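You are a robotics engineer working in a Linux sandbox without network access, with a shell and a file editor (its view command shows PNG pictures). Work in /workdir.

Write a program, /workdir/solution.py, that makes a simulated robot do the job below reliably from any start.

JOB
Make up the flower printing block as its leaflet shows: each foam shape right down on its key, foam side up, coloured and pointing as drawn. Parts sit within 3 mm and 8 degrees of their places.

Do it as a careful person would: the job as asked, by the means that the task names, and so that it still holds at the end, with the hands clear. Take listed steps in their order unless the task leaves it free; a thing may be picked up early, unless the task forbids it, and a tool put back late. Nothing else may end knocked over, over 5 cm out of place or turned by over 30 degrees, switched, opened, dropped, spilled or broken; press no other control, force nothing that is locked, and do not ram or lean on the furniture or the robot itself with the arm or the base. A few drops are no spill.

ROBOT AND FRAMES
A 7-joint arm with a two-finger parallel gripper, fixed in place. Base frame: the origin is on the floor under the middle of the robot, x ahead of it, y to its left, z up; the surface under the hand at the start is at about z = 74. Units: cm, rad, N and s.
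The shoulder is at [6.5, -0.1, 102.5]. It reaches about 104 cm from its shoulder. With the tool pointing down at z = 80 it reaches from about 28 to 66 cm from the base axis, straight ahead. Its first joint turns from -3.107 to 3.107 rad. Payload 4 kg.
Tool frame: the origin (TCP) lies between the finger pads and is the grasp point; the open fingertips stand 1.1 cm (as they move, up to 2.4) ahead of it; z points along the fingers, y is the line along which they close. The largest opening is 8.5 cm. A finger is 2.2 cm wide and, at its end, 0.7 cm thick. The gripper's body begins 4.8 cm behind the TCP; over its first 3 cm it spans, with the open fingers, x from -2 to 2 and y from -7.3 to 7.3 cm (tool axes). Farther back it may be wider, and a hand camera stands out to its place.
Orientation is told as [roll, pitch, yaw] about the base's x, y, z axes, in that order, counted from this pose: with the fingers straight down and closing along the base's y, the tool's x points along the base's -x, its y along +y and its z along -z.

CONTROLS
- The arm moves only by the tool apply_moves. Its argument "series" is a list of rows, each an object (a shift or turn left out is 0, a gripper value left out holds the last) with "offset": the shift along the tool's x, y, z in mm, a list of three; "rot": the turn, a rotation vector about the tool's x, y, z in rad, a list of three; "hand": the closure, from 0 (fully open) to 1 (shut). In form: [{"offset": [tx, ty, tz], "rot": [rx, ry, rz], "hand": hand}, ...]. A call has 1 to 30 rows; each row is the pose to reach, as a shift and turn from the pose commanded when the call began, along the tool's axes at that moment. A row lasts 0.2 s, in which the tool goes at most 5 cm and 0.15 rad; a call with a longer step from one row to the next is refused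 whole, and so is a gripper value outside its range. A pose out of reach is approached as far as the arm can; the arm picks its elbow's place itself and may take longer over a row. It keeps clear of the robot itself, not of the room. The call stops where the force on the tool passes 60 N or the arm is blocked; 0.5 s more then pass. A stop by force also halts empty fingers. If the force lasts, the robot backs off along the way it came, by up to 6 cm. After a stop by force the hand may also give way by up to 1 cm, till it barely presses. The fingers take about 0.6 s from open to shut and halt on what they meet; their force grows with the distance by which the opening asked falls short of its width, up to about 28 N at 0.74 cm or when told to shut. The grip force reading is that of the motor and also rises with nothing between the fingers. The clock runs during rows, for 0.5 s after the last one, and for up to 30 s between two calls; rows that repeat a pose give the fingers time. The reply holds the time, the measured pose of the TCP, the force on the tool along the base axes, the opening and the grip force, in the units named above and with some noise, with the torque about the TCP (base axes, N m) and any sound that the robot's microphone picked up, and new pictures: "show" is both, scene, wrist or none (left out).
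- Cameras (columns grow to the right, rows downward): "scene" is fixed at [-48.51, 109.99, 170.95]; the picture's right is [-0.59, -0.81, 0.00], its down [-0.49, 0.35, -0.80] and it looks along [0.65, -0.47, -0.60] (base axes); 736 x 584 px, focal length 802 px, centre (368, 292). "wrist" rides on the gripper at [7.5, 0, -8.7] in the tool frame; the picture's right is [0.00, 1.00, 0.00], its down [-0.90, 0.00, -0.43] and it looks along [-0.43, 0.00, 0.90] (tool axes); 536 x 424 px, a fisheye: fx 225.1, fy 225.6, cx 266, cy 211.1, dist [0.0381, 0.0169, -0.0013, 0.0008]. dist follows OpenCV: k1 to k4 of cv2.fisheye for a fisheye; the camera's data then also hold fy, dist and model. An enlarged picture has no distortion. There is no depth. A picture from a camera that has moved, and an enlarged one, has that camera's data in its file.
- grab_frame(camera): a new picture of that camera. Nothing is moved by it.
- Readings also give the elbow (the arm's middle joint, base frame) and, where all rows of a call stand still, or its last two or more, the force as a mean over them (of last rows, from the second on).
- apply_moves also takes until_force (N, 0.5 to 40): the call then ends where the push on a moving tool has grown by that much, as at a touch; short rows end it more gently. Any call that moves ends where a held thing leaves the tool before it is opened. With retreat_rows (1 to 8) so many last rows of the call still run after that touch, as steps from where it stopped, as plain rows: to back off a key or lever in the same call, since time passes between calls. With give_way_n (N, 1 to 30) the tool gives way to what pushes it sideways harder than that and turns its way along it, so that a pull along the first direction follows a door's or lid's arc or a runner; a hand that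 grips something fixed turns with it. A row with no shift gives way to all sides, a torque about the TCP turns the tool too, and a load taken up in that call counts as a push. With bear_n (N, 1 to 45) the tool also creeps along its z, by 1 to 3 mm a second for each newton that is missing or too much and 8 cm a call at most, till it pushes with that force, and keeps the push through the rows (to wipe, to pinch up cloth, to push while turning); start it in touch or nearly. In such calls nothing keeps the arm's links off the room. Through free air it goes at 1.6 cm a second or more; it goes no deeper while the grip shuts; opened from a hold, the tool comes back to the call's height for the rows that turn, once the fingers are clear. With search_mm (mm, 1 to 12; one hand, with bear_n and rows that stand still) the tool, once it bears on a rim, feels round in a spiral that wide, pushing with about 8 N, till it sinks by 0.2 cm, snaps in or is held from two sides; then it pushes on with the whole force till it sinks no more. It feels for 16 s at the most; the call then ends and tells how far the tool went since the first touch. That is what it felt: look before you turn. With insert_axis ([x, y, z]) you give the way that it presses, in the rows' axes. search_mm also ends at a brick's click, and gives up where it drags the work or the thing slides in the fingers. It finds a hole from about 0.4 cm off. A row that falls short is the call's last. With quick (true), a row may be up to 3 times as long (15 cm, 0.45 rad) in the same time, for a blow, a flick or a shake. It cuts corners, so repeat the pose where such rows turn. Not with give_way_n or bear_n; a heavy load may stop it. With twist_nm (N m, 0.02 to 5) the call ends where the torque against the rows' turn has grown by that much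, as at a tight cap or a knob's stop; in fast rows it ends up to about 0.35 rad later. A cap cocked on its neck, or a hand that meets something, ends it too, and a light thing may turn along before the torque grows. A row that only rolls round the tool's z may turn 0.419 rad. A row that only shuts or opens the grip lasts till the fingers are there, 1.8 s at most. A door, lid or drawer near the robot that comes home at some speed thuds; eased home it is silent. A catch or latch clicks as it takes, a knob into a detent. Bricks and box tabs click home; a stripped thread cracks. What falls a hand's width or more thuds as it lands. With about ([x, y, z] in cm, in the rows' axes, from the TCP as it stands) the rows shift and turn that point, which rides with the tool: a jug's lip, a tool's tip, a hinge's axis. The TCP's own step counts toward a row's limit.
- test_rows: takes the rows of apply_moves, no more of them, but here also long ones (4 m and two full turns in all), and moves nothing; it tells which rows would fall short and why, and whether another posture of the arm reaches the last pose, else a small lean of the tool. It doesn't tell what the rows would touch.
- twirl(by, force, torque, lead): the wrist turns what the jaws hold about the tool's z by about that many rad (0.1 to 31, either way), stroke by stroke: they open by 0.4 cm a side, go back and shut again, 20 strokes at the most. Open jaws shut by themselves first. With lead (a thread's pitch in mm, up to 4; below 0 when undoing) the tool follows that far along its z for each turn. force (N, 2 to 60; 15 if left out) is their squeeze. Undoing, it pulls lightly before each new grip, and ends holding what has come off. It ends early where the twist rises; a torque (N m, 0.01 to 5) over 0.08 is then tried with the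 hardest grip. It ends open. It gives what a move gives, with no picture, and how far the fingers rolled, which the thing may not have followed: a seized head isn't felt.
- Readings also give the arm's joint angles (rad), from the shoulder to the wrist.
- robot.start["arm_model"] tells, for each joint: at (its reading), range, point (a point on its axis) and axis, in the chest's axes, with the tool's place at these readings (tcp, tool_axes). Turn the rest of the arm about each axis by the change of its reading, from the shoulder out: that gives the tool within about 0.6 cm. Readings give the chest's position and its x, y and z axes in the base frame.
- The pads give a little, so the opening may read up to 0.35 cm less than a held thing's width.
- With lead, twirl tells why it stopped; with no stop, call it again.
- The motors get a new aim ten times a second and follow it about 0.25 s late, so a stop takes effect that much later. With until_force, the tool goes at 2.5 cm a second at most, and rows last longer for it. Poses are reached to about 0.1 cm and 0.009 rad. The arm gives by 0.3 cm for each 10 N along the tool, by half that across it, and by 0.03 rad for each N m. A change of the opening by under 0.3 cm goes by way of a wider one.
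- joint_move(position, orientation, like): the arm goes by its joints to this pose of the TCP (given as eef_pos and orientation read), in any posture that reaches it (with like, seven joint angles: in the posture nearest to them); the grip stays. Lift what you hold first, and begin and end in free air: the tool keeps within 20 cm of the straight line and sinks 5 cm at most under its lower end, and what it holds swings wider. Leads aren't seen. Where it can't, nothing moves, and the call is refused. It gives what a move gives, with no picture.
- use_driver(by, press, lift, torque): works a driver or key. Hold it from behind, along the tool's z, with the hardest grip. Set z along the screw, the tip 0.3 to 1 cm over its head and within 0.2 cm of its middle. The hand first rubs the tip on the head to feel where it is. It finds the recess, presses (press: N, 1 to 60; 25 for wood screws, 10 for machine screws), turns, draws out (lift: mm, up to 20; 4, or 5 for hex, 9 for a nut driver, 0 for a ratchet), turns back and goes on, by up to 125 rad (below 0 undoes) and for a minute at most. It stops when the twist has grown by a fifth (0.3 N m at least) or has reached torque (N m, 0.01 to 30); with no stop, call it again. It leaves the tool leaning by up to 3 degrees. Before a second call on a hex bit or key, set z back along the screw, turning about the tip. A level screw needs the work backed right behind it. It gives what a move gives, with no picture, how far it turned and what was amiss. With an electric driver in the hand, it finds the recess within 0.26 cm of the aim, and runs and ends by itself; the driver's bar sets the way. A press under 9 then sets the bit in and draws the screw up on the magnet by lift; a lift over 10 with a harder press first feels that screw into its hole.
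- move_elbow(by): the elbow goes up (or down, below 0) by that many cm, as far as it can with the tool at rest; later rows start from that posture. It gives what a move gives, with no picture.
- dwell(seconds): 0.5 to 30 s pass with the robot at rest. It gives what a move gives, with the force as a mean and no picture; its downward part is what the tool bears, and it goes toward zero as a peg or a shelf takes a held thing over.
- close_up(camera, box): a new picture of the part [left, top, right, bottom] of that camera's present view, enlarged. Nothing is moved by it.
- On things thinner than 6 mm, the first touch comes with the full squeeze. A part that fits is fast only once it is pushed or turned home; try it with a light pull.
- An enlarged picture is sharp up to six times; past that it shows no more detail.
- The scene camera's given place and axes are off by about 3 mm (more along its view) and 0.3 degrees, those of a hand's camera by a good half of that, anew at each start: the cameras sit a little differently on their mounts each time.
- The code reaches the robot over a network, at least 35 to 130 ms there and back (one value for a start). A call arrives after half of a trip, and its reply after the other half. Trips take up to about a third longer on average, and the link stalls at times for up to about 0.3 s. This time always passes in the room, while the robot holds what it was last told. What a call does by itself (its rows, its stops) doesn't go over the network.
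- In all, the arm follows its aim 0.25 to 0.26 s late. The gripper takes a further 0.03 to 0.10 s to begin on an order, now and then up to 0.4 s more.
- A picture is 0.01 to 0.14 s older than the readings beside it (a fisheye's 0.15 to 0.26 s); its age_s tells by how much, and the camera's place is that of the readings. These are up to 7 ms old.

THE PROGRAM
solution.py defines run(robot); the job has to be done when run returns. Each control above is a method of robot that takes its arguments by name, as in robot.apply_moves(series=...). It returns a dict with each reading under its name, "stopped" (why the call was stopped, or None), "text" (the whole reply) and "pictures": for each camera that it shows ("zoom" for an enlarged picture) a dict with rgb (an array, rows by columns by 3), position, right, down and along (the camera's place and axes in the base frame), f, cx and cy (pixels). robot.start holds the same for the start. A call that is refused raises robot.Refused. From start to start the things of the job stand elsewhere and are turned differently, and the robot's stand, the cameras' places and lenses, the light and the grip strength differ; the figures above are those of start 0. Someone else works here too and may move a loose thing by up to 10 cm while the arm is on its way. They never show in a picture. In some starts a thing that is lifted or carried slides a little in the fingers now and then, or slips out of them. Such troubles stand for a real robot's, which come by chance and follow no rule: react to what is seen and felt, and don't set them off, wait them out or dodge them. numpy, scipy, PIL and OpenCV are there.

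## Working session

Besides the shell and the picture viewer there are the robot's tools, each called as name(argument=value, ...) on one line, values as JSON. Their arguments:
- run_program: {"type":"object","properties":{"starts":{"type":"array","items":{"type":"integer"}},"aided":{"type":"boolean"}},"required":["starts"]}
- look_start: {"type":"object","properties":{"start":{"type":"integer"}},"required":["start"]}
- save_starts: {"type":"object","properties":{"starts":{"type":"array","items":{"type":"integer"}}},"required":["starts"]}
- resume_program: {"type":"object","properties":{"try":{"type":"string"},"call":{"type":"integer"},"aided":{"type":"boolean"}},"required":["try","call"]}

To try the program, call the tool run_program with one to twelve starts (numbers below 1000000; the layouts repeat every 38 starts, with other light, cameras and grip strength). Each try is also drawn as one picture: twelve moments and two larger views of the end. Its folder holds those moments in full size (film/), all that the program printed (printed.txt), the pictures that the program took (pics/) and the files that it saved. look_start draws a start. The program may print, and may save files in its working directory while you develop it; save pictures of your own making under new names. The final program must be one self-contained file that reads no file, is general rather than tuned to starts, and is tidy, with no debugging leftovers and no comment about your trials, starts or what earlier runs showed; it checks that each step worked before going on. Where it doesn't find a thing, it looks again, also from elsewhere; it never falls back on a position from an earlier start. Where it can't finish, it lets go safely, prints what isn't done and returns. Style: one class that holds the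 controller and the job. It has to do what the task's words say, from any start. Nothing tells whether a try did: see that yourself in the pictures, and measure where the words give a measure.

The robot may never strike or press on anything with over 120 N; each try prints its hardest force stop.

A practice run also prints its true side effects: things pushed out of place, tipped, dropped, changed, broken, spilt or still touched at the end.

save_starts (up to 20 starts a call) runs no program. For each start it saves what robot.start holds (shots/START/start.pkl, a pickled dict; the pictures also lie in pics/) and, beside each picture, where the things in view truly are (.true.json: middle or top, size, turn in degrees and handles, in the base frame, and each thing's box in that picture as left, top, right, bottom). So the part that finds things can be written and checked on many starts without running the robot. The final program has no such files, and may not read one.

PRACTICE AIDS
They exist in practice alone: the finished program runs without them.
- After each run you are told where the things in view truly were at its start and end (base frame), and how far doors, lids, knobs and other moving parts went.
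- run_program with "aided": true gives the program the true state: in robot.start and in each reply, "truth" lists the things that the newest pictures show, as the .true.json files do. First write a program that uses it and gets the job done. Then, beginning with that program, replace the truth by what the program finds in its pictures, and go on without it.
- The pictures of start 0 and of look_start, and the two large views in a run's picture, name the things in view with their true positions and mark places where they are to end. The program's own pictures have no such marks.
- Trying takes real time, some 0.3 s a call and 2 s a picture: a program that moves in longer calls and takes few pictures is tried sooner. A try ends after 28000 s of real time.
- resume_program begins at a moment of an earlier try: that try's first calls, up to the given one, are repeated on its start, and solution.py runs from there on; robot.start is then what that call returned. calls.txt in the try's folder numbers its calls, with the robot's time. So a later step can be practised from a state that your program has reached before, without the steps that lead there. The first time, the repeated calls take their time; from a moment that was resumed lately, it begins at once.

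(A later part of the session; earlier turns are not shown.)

```bash
cd /workdir && f(){ sed 's/free \[[^]]*\]//; s/ direct False//; s/ flat False//; s/cpu.*//' | cut -c1-135; }; echo 2; sed -n '/hard raindrop 90/,/RESULT/p' runs/013_start2/out.txt | grep -v confirm | f; echo 17;  sed -n '4,$p' runs/013_start17/out.txt | grep -v confirm| f; echo 23; sed -n '/hard stem/,$p' runs/013_start23/out.txt | grep -v confirm| f
```

```text
2
[97s c65] ### hard raindrop 90 sighting doubt [np.float64(1.9)]
[108s c71] inspect raindrop [-26.3 -17.9  -1.7] tilt 89 match 0.95 pic 28 | err [ 0.03  0.03 -0.04] dyaw 0.1 true tilt 90
[108s c71]   plan n96 cost 4.30 w 1.30 open 2.7 lean 1 
[119s c79]   hold kept [-0.02, -0.06, 0.0, 0.4, 0.1, 0.0]  [0.01  0.006] mid -0.06 pic 32 | err [-0.05  0.01 -0.04] dyaw 0.9 true tilt 
[132s c85]   set down, lean 56
[140s c91] inspect raindrop [-22.3  -7.2  -0.7] tilt 84 match 0.89 pic 33 | err [-0.01  0.01  0.03] dyaw 0.3 true tilt 90
[140s c91]   plan n47 cost 4.40 w 1.30 open 2.7 lean 6 
[151s c99]   hold kept [-0.19, -0.07, 0.0, 0.2, 0.1, -0.3]  [0.006 0.004] mid -0.07 pic 37 | err [-0.06  0.02  0.04] dyaw 0.4 true tilt
[161s c105]   set down, lean 52
[169s c111] inspect raindrop [-22.2  -7.2  -0.8] tilt 87 match 0.90 pic 38 | err [-0.02  0.04 -0.  ] dyaw 0.7 true tilt 90
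[169s c111]   plan n43 cost 4.36 w 1.30 open 2.7 lean 3 
[180s c119]   hold kept [-0.02, -0.07, 0.0, 0.2, 0.1, 0.4]  [0.005 0.003] mid -0.07 pic 42 | err [ 0.01  0.   -0.06] dyaw 0.1 true tilt
[191s c125]   set down, lean 52
[199s c131] inspect raindrop [-22.5  -7.2  -0.7] tilt 85 match 0.91 pic 43 | err [-0.02  0.05  0.04] dyaw 0.3 true tilt 90
[199s c131]   plan n48 cost 4.38 w 1.30 open 2.7 lean 5 
[210s c139]   hold kept [-0.01, -0.04, 0.0, 0.3, 0.1, -0.2]  [0.028 0.017] mid -0.05 pic 47 | err [ 0.08  0.05 -0.02] dyaw 2.4 true til
[220s c145]   set down, lean 52
[229s c151] inspect raindrop [-22.4  -7.3  -0.8] tilt 85 match 0.91 pic 48 | err [-0.03  0.02  0.02] dyaw 0.3 true tilt 90
[229s c151]   plan n46 cost 4.38 w 1.30 open 2.7 lean 5 
[240s c159]   hold kept [-0.03, -0.07, -0.0, 0.1, -0.1, -0.1]  [0.006 0.005] mid -0.07 pic 52 | err [-0.08 -0.01 -0.03] dyaw 0.4 true t
[250s c165]   set down, lean 52
RESULT raindrop 90 steps 4
17
[52s c39] ### hard stem 90 sighting doubt [np.float64(2.4)]
[60s c45] inspect stem [ 17.3 -18.4  -1.8] tilt 85 match 0.93 pic 20 | err [ 0.09  0.01 -0.05] dyaw 0.3 true tilt 90
[60s c45]   plan n84 cost 4.66 w 1.30 open 2.7 lean 5 
[70s c53]   hold kept [0.1, 0.07, -0.0, 0.0, 0.0, -0.3]  [0.025 0.021] mid 0.07 pic 24 | err [ 0.06 -0.02 -0.07] dyaw -0.6 true tilt 89
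[80s c59]   set down, lean 56
[89s c65] inspect stem [-15.9  -3.6  -0.9] tilt 87 match 0.92 pic 25 | err [ 0.08 -0.08 -0.  ] dyaw -0.2 true tilt 90
[89s c65]   plan n114 cost 4.51 w 1.30 open 2.7 lean 3 
[99s c73]   hold kept [0.03, 0.07, 0.0, -0.0, 0.1, -0.0]  [0.023 0.019] mid 0.07 pic 29 | err [ 0.02 -0.01 -0.05] dyaw -0.1 true tilt 9
[109s c79]   set down, lean 48
[117s c85] inspect stem [-16.2  -3.1  -0.9] tilt 87 match 0.93 pic 30 | err [ 0.02 -0.13  0.02] dyaw -0.1 true tilt 90
[117s c85]   plan n103 cost 4.49 w 1.30 open 2.7 lean 3 
[127s c93]   hold kept [0.05, 0.07, 0.0, -0.0, 0.0, -0.1]  [0.023 0.018] mid 0.07 pic 34 | err [ 0.08 -0.03  0.02] dyaw 0.0 true tilt 9
[137s c99]   set down, lean 52
[144s c105] inspect stem [-16.3  -2.9  -0.9] tilt 85 match 0.94 pic 35 | err [ 0.03 -0.05 -0.01] dyaw 0.4 true tilt 90
[144s c105]   plan n98 cost 4.55 w 1.30 open 2.7 lean 5 
[156s c113]   hold kept [-0.09, 0.09, 0.0, 0.1, 0.0, -0.2]  [0.023 0.021] mid 0.09 pic 39 | err [ 0.05 -0.15 -0.11] dyaw 0.5 true tilt 
[165s c119]   set down, lean 56
[173s c125] inspect stem [-16.1  -2.7  -0.9] tilt 84 match 0.92 pic 40 | err [-0.04 -0.04 -0.02] dyaw 0.5 true tilt 90
[173s c125]   plan n53 cost 4.54 w 1.30 open 2.7 lean 6 
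[184s c133]   hold kept [-0.0, 0.09, 0.0, 0.1, 0.1, 0.2]  [0.022 0.019] mid 0.09 pic 44 | err [ 0.05 -0.14  0.01] dyaw 0.4 true tilt 83
[193s c139]   set down, lean 48
RESULT stem 90 steps 4
[193s c139] ### hard raindrop 28 sighting doubt [np.float64(0.3)]
[200s c145] inspect raindrop [-26.5 -16.4  -1.2] tilt 28 match 0.97 pic 45 | err [-0.01 -0.06 -0.09] dyaw 0.3 true tilt 28
[200s c145]   plan n47 cost 2.67 w 2.17 open 3.6 lean 25 
[214s c153]   hold kept [-0.03, 0.02, 0.0, -0.0, 0.1, -0.5]  [0.005 0.005] mid 0.02 pic 49 | err [-0.02  0.   -0.18] dyaw 0.6 true tilt
[222s c159]   set down, lean 3
Trying again: the arm fell short of its goal
23
[88s c65] ### hard stem 10 sighting doubt [np.float64(0.2)]
[98s c71] inspect stem [ 12.4 -18.3  -1.5] tilt 10 match 0.97 pic 28 | err [-0.02 -0.01 -0.04] dyaw -0.3 true tilt 10
[98s c71]   plan n8 cost 2.58 w 1.40 open 2.8 lean 8 
[110s c79]   hold kept [-0.05, -0.01, 0.0, -0.0, -0.2, 0.4]  [0.005 0.004] mid -0.01 pic 32 | err [-0.03  0.03 -0.1 ] dyaw -0.4 true ti
[119s c85]   set down, lean 12
[121s c87] inspect stem NONE at [-15.5  -5. ] pic 33
[125s c91] inspect stem NONE at [-15.4  -4.9] pic 35
[129s c95] inspect stem NONE at [-15.4  -4.9] pic 37
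[133s c99] inspect stem NONE at [-15.4  -4.9] pic 39
[143s c107] inspect stem [-15.4  -5.    0.3] tilt 2 match 0.98 pic 41 | err [ 0.04 -0.06 -0.02] dyaw 0.1 true tilt 0
[143s c107]   plan n14 cost 2.80 w 5.60 open 7.0 lean 0 
[154s c115]   hold kept [-0.09, 0.0, -0.0, -0.0, -0.4, 0.8]  [0.015 0.004] mid 0.0 pic 45 | err [-0.    0.05 -0.12] dyaw -0.6 true tilt
[163s c121]   set down, lean 0
[170s c127] inspect stem [-15.4   5.   -1. ] tilt 0 flat True match 0.96 pic 46 | err [-0.   -0.07  0.06] dyaw 0.1 true tilt 0
RESULT stem 10 steps 2
[170s c127] ### hard raindrop 90 sighting doubt [np.float64(1.5)]
[179s c133] inspect raindrop [17.8 17.4 -1.7] tilt 88 match 0.93 pic 49 | err [-0.03  0.05  0.02] dyaw 0.0 true tilt 90
[179s c133]   plan n102 cost 4.30 w 1.30 open 2.7 lean 2 
[190s c141]   hold kept [-0.04, 0.1, 0.0, 0.0, 0.0, 1.1]  [0.019 0.014] mid 0.1 pic 53 | err [-0.04  0.06  0.03] dyaw 0.4 true tilt 92
[201s c147]   set down, lean 56
[205s c151] inspect raindrop NONE at [-15.5   5. ] pic 54
[211s c157] inspect raindrop NONE at [-15.    4.3] pic 57
[216s c161] inspect raindrop [-26.8 -15.6  -0.9] tilt 0 flat True match 0.98 pic 60 | err [ 0.   -0.06  0.06] dyaw -0.5 true tilt 0
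RESULT raindrop 90 steps 1
```

```bash
cd /workdir && ls && wc -l core.py dev/*.py && sed -n 1,420p core.py
```

```text
core.py
dev
lg.py
mk.py
mont.py
pics
runs
shots
solution.py
start0
  1263 core.py
    69 dev/cal1.py
    39 dev/col.py
    32 dev/col2.py
  1175 dev/core_v1.py
    25 dev/e1.py
    36 dev/e2.py
    22 dev/geo1.py
    19 dev/geo2.py
    21 dev/hard.py
    74 dev/hook.py
    68 dev/lib0.py
    12 dev/masks.py
    16 dev/off.py
    32 dev/pk.py
     8 dev/s1.py
    20 dev/t1.py
    11 dev/t2.py
    11 dev/t3.py
    28 dev/t4.py
    28 dev/t5.py
     6 dev/t6.py
    36 dev/t7.py
  3051 total
"""Makes up the flower printing block as its leaflet shows. Units: cm, rad, N."""
from contextlib import suppress
from types import SimpleNamespace

import cv2
import numpy as np
from numpy.linalg import inv, norm
from scipy.ndimage import map_coordinates
from scipy.optimize import least_squares
from scipy.spatial.transform import Rotation

UP = np.array([0.0, 0.0, 1.0])
TOOL_DOWN = np.diag([-1.0, 1.0, -1.0])

# The robot.
FULL_OPENING = 8.55
TIP_AHEAD = ([0.0, 1.0, 1.7, 2.6, 3.4, 4.3, 5.1, 6.8, 8.6],      # opening
             [2.40, 2.42, 2.42, 2.39, 2.32, 2.22, 2.09, 1.67, 1.09])  # fingertips ahead of the TCP
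SQUEEZE = 0.6
RELEASE = 0.35
SPIN_LIMIT = 2.8
ATTEMPTS = 10

# Views of the block by which the hand camera is checked: the share of the wrist's travel, the slant,
# the place looked at along the block, the radius shown, and the camera's height and offset.
CALIBRATION_VIEWS = [
    (1.0, 0.2, 0, 16.5, 27, (0, 0, 0)), (1.0, 0.1, 0, 16.5, 24, (0, -9, 0)),
    (0.7, 0.3, -6, 14.0, 15, (0, 0, 0)), (0.5, 0.1, 0, 16.5, 24, (6, 5, 0)),
    (0.1, 0.3, 6, 14.0, 15, (0, 0, 0)), (0.0, 0.15, 0, 16.5, 33, (0, 0, 0)),
    (0.0, 0.1, 0, 16.5, 24, (-6, -7, 0)), (-0.5, 0.3, -6, 14.0, 15, (0, 0, 0)),
    (-0.5, 0.1, 0, 16.5, 24, (0, 9, 0)), (-0.8, 0.1, 0, 16.5, 24, (5, -6, 0)),
    (-1.0, 0.3, 6, 14.0, 15, (0, 0, 0)),
]

# The kit, in the block's frame: x to the right and y up the picture, z = 0 on the block's face.
BLOCK_HALF = np.array([9.0, 13.0])
BLOCK_RIM_Z = -0.15
BOARD_HALF = np.array([30.0, 16.0])
BOARD_Z = -1.6
TABLE_Z = -2.5
STOP_Z = -0.9
KEY_HALF = np.array([0.7, 0.3])
KEY_HEIGHT = 0.6
SEATED_GAP = 0.25
TABLE_HEIGHT = 74.0
MAP_HALF = np.array([70.0, 60.0])
MAP_CELL = 0.1
CARRY_Z = 5.5

# A shape's frame: the origin in its middle, x along its length, z out of the foam.
HALF_THICK = 0.65
FOAM_FROM = 0.25

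# The leaflet, step by step: the shape, its key's place, and the shape's heading in degrees.
LEAFLET = [
    [("centre", 0.0, 4.8, 0),
     ("purple petal", 2.7, 9.477, 60), ("purple petal", -5.4, 4.8, 180),
     ("purple petal", 2.7, 0.123, 300), ("pink petal", 5.4, 4.8, 0),
     ("pink petal", -2.7, 9.477, 120), ("pink petal", -2.7, 0.123, 240)],
    [("pot", 0.0, -10.3, 0), ("leaf", 4.6, -5.2, 30), ("leaf", -4.6, -5.2, 150),
     ("stem", 0.0, -4.8, 90)],
    [("raindrop", -7.0, 9.9, 270), ("raindrop", 7.0, 9.9, 270)],
]


def turn(vector):
    return Rotation.from_rotvec(vector).as_matrix()


def turn_of(rotation):
    return Rotation.from_matrix(rotation).as_rotvec()


def turn_onto(a, b):
    """The shortest rotation that takes direction a to direction b."""
    axis = np.cross(a, b)
    return turn(axis / max(norm(axis), 1e-12) * np.arctan2(norm(axis), np.dot(a, b)))


def pose(rotation, position):
    matrix = np.eye(4)
    matrix[:3, :3], matrix[:3, 3] = rotation, position
    return matrix


def level_pose(position, yaw=0.0):
    return pose(turn(yaw * UP), position)


def shifted(matrix, shift):
    return pose(matrix[:3, :3], matrix[:3, 3] + shift)


def transform(matrix, points):
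    return np.asarray(points, float) @ matrix[:3, :3].T + matrix[:3, 3]


def unit(vector):
    return np.asarray(vector, float) / max(norm(vector), 1e-12)


def wrap(angle):
    return (angle + np.pi) % (2 * np.pi) - np.pi


def yaw_of(matrix):
    return np.arctan2(matrix[1, 0] - matrix[0, 1], matrix[0, 0] + matrix[1, 1])


def tilt_of(matrix):
    return np.arccos(np.clip(matrix[2, 2], -1, 1))


def at_height(outline, z):
    return np.c_[outline, np.full(len(outline), z)]


def rectangle(half):
    return np.array([[1, 1], [-1, 1], [-1, -1], [1, -1]]) * np.asarray(half, float)


def arc(degrees, radius):
    angles = np.radians(degrees)
    return radius * np.c_[np.cos(angles), np.sin(angles)]


def teardrop(length, radius):
    round_end = arc(np.arange(-110, 111, 20), radius) + [length / 2 - radius, 0]
    return np.vstack([round_end, [[-length / 2, 0.19], [-length / 2, -0.19]]])


def lens(length, width):
    x, y = arc(np.arange(0, 360, 22.5), 1.0).T
    return np.c_[x * length / 2, np.sign(y) * np.abs(y) ** 1.35 * width / 2]


def foam_shape(outline, pocket_x, symmetry, hues, saturation):
    """A shape of the kit. Its outline runs anticlockwise; `symmetry` turns of it look alike.

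    `hues` are the foam's lowest, usual and highest hue, `saturation` its lowest."""
    sides = np.roll(outline, -1, axis=0) - outline
    lengths = norm(sides, axis=1)
    return SimpleNamespace(
        outline=outline, lengths=lengths, normals=sides[:, ::-1] * [1, -1] / lengths[:, None],
        corners=np.vstack([at_height(outline, -HALF_THICK), at_height(outline, HALF_THICK)]),
        area=cv2.contourArea(outline.astype(np.float32)), pocket=np.array([pocket_x, 0, 0]),
        symmetry=symmetry, hues=hues, saturation=saturation)


POT_OUTLINE = np.array([[2.7, 1.7], [-2.7, 1.7], [-1.9, -1.7], [1.9, -1.7]])
SHAPES = {
    "centre": foam_shape(arc(np.arange(0, 360, 18), 1.7), 0.0, 20, (38, 47, 62), 0.62),
    "purple petal": foam_shape(teardrop(4.4, 1.3), 0.6, 1, (242, 266, 302), 0.33),
    "pink petal": foam_shape(teardrop(4.4, 1.3), 0.6, 1, (314, 336, 358), 0.4),
    "pot": foam_shape(POT_OUTLINE, 0.0, 1, (8, 18, 25), 0.64),
    "leaf": foam_shape(lens(4.8, 2.3), 0.0, 2, (72, 108, 150), 0.36),
    "stem": foam_shape(rectangle([2.8, 0.7]), 0.0, 2, (80, 138, 178), 0.28),
    "raindrop": foam_shape(teardrop(3.6, 1.1), 0.5, 1, (195, 215, 232), 0.45),
}


class FlowerBlockJob:
    """Arm control, picture reading and the job. A step that fails raises RuntimeError."""

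    def __init__(self, robot):
        self.robot = robot
        self.troubles = (RuntimeError, robot.Refused)
        self.read(robot.start)
        self.aim = self.tool
        model = robot.start["arm_model"]
        joints = np.array(model["point"])
        self.shoulder = np.array(robot.start["chest position"]) + [*joints[0, :2], joints[1, 2]]
        self.upper_arm = norm(joints[3] - joints[1])
        self.forearm = norm(joints[5] - joints[3])
        self.hand_length = norm(model["tcp"] - joints[5])
        self.cameras = robot.start["pictures"]
        self.mounts = [inv(self.tool) @ self.camera_pose(self.cameras["wrist"])]
        self.mount_error = np.eye(4)
        self.block = None
        self.face_height = TABLE_HEIGHT - TABLE_Z
        self.held = None
        self.sightings = []
        self.places = [
            SimpleNamespace(kind=kind, key=level_pose([x, y, 0], np.radians(heading)), done=False)
            for step in LEAFLET for kind, x, y, heading in step]

    # ------------------------------------------------------------------ the arm

    def read(self, reply):
        rotation = Rotation.from_euler("xyz", reply["orientation"]).as_matrix() @ TOOL_DOWN
        self.tool = pose(rotation, reply["eef_pos"])
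        self.joints = np.array(reply["joint angles"])
        self.opening = reply["grip_width"]
        self.force = np.array(reply["force"])
        return reply["stopped"]

    def to_polar(self, tool):
        """A pose as radius, azimuth, height, spin (about the last joint's angle) and lean."""
        x, y, z = tool[:3, 3] - self.shoulder
        azimuth = np.arctan2(y, x)
        lean = turn_onto(UP, -tool[:3, 2])
        spin = wrap(yaw_of(lean.T @ tool[:3, :3] @ TOOL_DOWN) - azimuth + np.pi)
        return np.r_[np.hypot(x, y), azimuth, z, spin, turn_of(lean)]

    def from_polar(self, polar):
        radius, azimuth, z, spin = polar[:4]
        position = self.shoulder + [radius * np.cos(azimuth), radius * np.sin(azimuth), z]
        return pose(turn(polar[4:]) @ turn((spin + azimuth - np.pi) * UP) @ TOOL_DOWN, position)

    def spin(self):
        return self.joints[6] + wrap(self.to_polar(self.tool)[3] - self.joints[6])

    def in_reach(self, tool):
        """Whether the elbow and the wrist can take this pose with some travel to spare."""
        to_wrist = tool[:3, 3] - self.hand_length * tool[:3, 2] - self.shoulder
        span = norm(to_wrist)
        if not 25.5 < span < self.upper_arm + self.forearm - 1.6:
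            return False
        along = to_wrist / span
        ahead = (span ** 2 + self.upper_arm ** 2 - self.forearm ** 2) / (2 * span)
        elbow = ahead * along + np.sqrt(self.upper_arm ** 2 - ahead ** 2) * unit(UP - along[2] * along)
        bend = np.arccos(np.clip(unit(to_wrist - elbow) @ tool[:3, 2], -1, 1))
        return bend < 1.95 and abs(self.to_polar(tool)[3]) < SPIN_LIMIT

    def route(self, goals, step=4.5):
        """Poses, one a row, through the goals; the wrist never turns past its joint's end."""
        here = self.to_polar(self.aim)
        here[3] = self.spin() + wrap(here[3] - self.spin())
        poses = []
        for goal in goals:
            there = self.to_polar(goal)
            if abs(wrap(there[3] - here[3])) < 0.1:
                there[3] = here[3] + wrap(there[3] - here[3])
            way = there - here
            length = norm([way[0], way[1] * max(here[0], there[0]), way[2]])
            angle = abs(way[1] + way[3]) + norm(way[4:])
            count = int(max(length / step, angle / 0.13)) + 1
            poses += [self.from_polar(here + way * (i + 1) / count) for i in range(count)]
            here = there
        return poses

    def rows(self, poses, opening=None):
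        hand = {} if opening is None else {"hand": float(np.clip(1 - opening / FULL_OPENING, 0, 1))}
        steps = [inv(self.aim) @ each for each in poses]
        return [{"offset": (10 * step[:3, 3]).tolist(), "rot": turn_of(step[:3, :3]).tolist(), **hand}
                for step in steps]

    def can_go(self, *goals):
        poses = self.route(goals)
        poses = poses[::-(len(poses) // 30 + 1)][::-1]
        try:
            return "fall short" not in self.robot.test_rows(series=self.rows(poses))["text"]
        except self.robot.Refused:
            return False

    def command(self, poses, opening=None, **options):
        """One call of rows. Keeps track of the commanded pose, from which the next rows count."""
        stopped = self.read(self.robot.apply_moves(series=self.rows(poses, opening), **options))
        lag = inv(poses[-1]) @ self.tool
        share = 1.0 if stopped or "bear_n" in options or norm(lag[:3, 3]) > 0.6 else 0.25
        self.aim = poses[-1] @ pose(turn(share * turn_of(lag[:3, :3])), share * lag[:3, 3])
        if stopped and "left the tool" in stopped:
            raise RuntimeError("the shape slipped out of the fingers")
        return stopped

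    def move(self, *goals, opening=None, step=4.5):
        """Go through the goals in free air and come to rest on the last."""
        poses = self.route(goals, step)
        poses.append(poses[-1])
        for first in range(0, len(poses), 30):
            stopped = self.command(poses[first:first + 30], opening)
            if stopped:
                raise RuntimeError(stopped)
        if norm(self.tool[:3, 3] - goals[-1][:3, 3]) > 1.0:
            raise RuntimeError("the arm fell short of its goal")

    def feel(self, goal, force, step):
        """Go slowly to the goal unless the hand meets something; tell whether it did."""
        poses = self.route([goal], step)
        return any(self.command(poses[first:first + 30], until_force=force)
                   for first in range(0, len(poses), 30))

    def set_opening(self, opening):
        self.command([self.aim], opening)

    def raised(self, tool):
        """This pose, lifted so that the hand and its load pass over everything on the block."""
        height = self.block[2, 3] + CARRY_Z + 2.0 * tilt_of(-tool)
        return shifted(tool, max(0.0, height - tool[2, 3]) * UP)

    def way_to(self, goal):
        return [self.raised(self.aim), self.raised(goal), goal]

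    def travel(self, goal, opening=None):
        self.move(*self.way_to(goal), opening=opening)

    @staticmethod
    def tip(opening):
        return np.interp(opening, *TIP_AHEAD)

    def hand_points(self, opening):
        """Points on the outside of the fingers, the gripper and its camera, in the tool frame."""
        tip, inner = self.tip(opening), opening / 2
        side = [(x, inner + y, tip - back) for x in np.linspace(-1.1, 1.1, 7)
                for y in (0.0, 0.38, 0.76) for back in (0.0, 0.6)]
        side += [(x, inner + y, tip - back) for x in (-0.7, 0.0, 0.7)
                 for y, back in ((1.1, 0.8), (1.45, 1.3), (1.6, 2.5))]
        side += [(x, inner + y, tip - back) for x in (-1.4, 1.4) for y, back in ((1.9, 3.8), (0, 3.8))]
        side += [(x, y, z) for x in (-2.0, 2.0) for y, z in ((inner + 3.0, -4.8), (6.8, -7.8))]
        side += [(x, 2.5, z) for x in (5.5, 10.0) for z in (-6.5, -11.0)]
        side += [(x, y, z) for x, y in ((-4.7, 0), (-3.4, 3.4), (0, 4.7), (9.0, 4.7)) for z in (-14, -30)]
        side = np.array(side)
        return np.vstack([side, side * [1, -1, 1]])

    # ------------------------------------------------------------------ pictures

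    @staticmethod
    def camera_pose(picture):
        axes = np.array([picture["right"], picture["down"], picture["along"]]).T
        return pose(Rotation.from_matrix(axes).as_matrix(), picture["position"])

    def mount(self):
        """The hand camera's given pose in the tool frame."""
        mounts = np.array(self.mounts)
        return pose(Rotation.from_matrix(mounts[:, :3, :3]).mean().as_matrix(), mounts[:, :3, 3].mean(0))

    def as_view(self, picture, camera):
        view = SimpleNamespace(
            rgb=picture["rgb"], f=picture["f"], centre=np.array([picture["cx"], picture["cy"]]),
            given=self.camera_pose(picture))
        view.hsv = cv2.cvtColor(cv2.GaussianBlur(view.rgb.astype(np.float32) / 255, (0, 0), 1.0),
                                cv2.COLOR_RGB2HSV)
        view.hidden = (view.hsv[..., 2] < 0.018).astype(np.uint8)
        view.pose = view.given
        if camera == "wrist":
            self.mounts.append(inv(self.tool) @ view.given)
            view.pose = view.given @ self.mount_error
            view.tool = view.given @ inv(self.mount())
            self.hide_fingers(view)
        return view

    def hide_fingers(self, view):
        """Mark where the fingers show: they cover things, and their pads mirror the foam's colour."""
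        tip, inner = self.tip(self.opening), self.opening / 2 - 0.1
        for side in (1, -1):
            box = [(x, side * y, z) for x in (-1.25, 1.25) for y in (inner, inner + 1.8)
                   for z in (tip + 0.1, tip - 7.0)]
            corners = np.clip(self.project(view, transform(view.tool, box)), -5000, 5000)
            cv2.fillConvexPoly(view.hidden, cv2.convexHull(corners.astype(np.int32)), 1)

    def zoom(self, point, radius, camera="wrist"):
        """An enlarged picture of a ball of this radius round the point."""
        lens_data = self.cameras[camera]
        place = self.tool @ self.mount() if camera == "wrist" else self.camera_pose(lens_data)
        ray = transform(inv(place), point)
        angle = np.arctan2(norm(ray[:2]), ray[2])
        if "dist" in lens_data:
            spread = angle * np.polyval([*lens_data["dist"][::-1], 1.0], angle ** 2)
        else:
            spread = np.tan(angle)
        middle = lens_data["f"] * spread * unit(ray[:2]) + [lens_data["cx"], lens_data["cy"]]
        half = lens_data["f"] * np.arctan(radius / norm(ray)) * 1.05
        size = lens_data["rgb"].shape[1::-1]
        low, high = np.clip(middle - half, 0, size), np.clip(middle + half, 0, size)
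        if min(high - low) < 16:
            raise RuntimeError("the place is out of the camera's view")
        reply = self.robot.close_up(camera=camera, box=np.r_[low, high].astype(int).tolist())
        return self.as_view(reply["pictures"]["zoom"], camera)

    @staticmethod
    def project(view, points):
        seen = (np.asarray(points) - view.pose[:3, 3]) @ view.pose[:3, :3]
        return seen[..., :2] / np.maximum(seen[..., 2:], 0.5) * view.f + view.centre

    @staticmethod
    def rays(view, pixels):
        return at_height((np.atleast_2d(pixels) - view.centre) / view.f, 1.0) @ view.pose[:3, :3].T

    def on_plane(self, view, pixels, z):
        rays = self.rays(view, pixels)
        return view.pose[:3, 3] + rays * (z - view.pose[2, 3]) / np.minimum(rays[:, 2:], -1e-3)

    def look(self, point, radius, height, aside=(0, 0, 0), spin=None, slant=0.1, opening=None):
        """Bring the hand camera over the point, or as near as the arm gets, and take a picture.

        `slant` is how far towards the fingers the camera sees the point."""
        mount = self.mount()
        now = self.spin() if spin is None else spin
        radial = unit((point - self.shoulder) * [1, 1, 0])
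        options = []
        for out in (0, -4, 4, -8, 8, -13, 13, -19, -26):
            eye = point + aside + height * UP + (out * radial)
            for each in np.clip(now + np.array([0, -0.5, 0.5, -1, 1, -1.6, 1.6, -2.4, 2.4]), -2.6, 2.6):
                upright = turn((each + np.arctan2(radial[1], radial[0]) - np.pi) * UP) @ TOOL_DOWN
                place = eye + np.tan(slant) * height * upright[:, 0]
                sight = upright @ [-np.sin(slant), 0, np.cos(slant)]
                rotation = turn_onto(sight, unit(point - place)) @ upright
                tool = pose(rotation, place - rotation @ mount[:3, 3])
                if self.in_reach(tool) and tool[2, 3] > self.block[2, 3] + CARRY_Z - 1:
                    options.append((0.2 * abs(out) + 0.6 * abs(each - now), len(options), tool))
        if not options:
            raise RuntimeError("the camera can't be brought to that place")
        self.travel(min(options)[2], opening)
        return self.zoom(point, radius)

    # ------------------------------------------------------------------ the block

    def match_block(self, view):
        """The block's rough pose and its score: a wooden rectangle across a grey board."""
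        cell, reach = 0.5, 110.0
        line = np.arange(-reach, reach, cell)
        grid = np.stack(np.meshgrid(line, line), -1).reshape(-1, 2)
        red, _, blue = cv2.split(cv2.GaussianBlur(view.rgb.astype(np.float32), (0, 0), 1.0))
        woodiness = np.clip(((red - blue) / (red + blue + 4) - 0.1) / 0.08, -1, 1) * (1 - view.hidden)
        face = self.face_height
        layers = []
        for z in (face, face + BOARD_Z):
            pixels = self.project(view, at_height(grid, z)).reshape(len(line), -1, 2).astype(np.float32)
            layers.append(cv2.remap(woodiness, np.clip(pixels, -9, 9999), None, cv2.INTER_LINEAR))
        u, v = np.meshgrid(*[np.arange(-38, 38.1, cell)] * 2)
```

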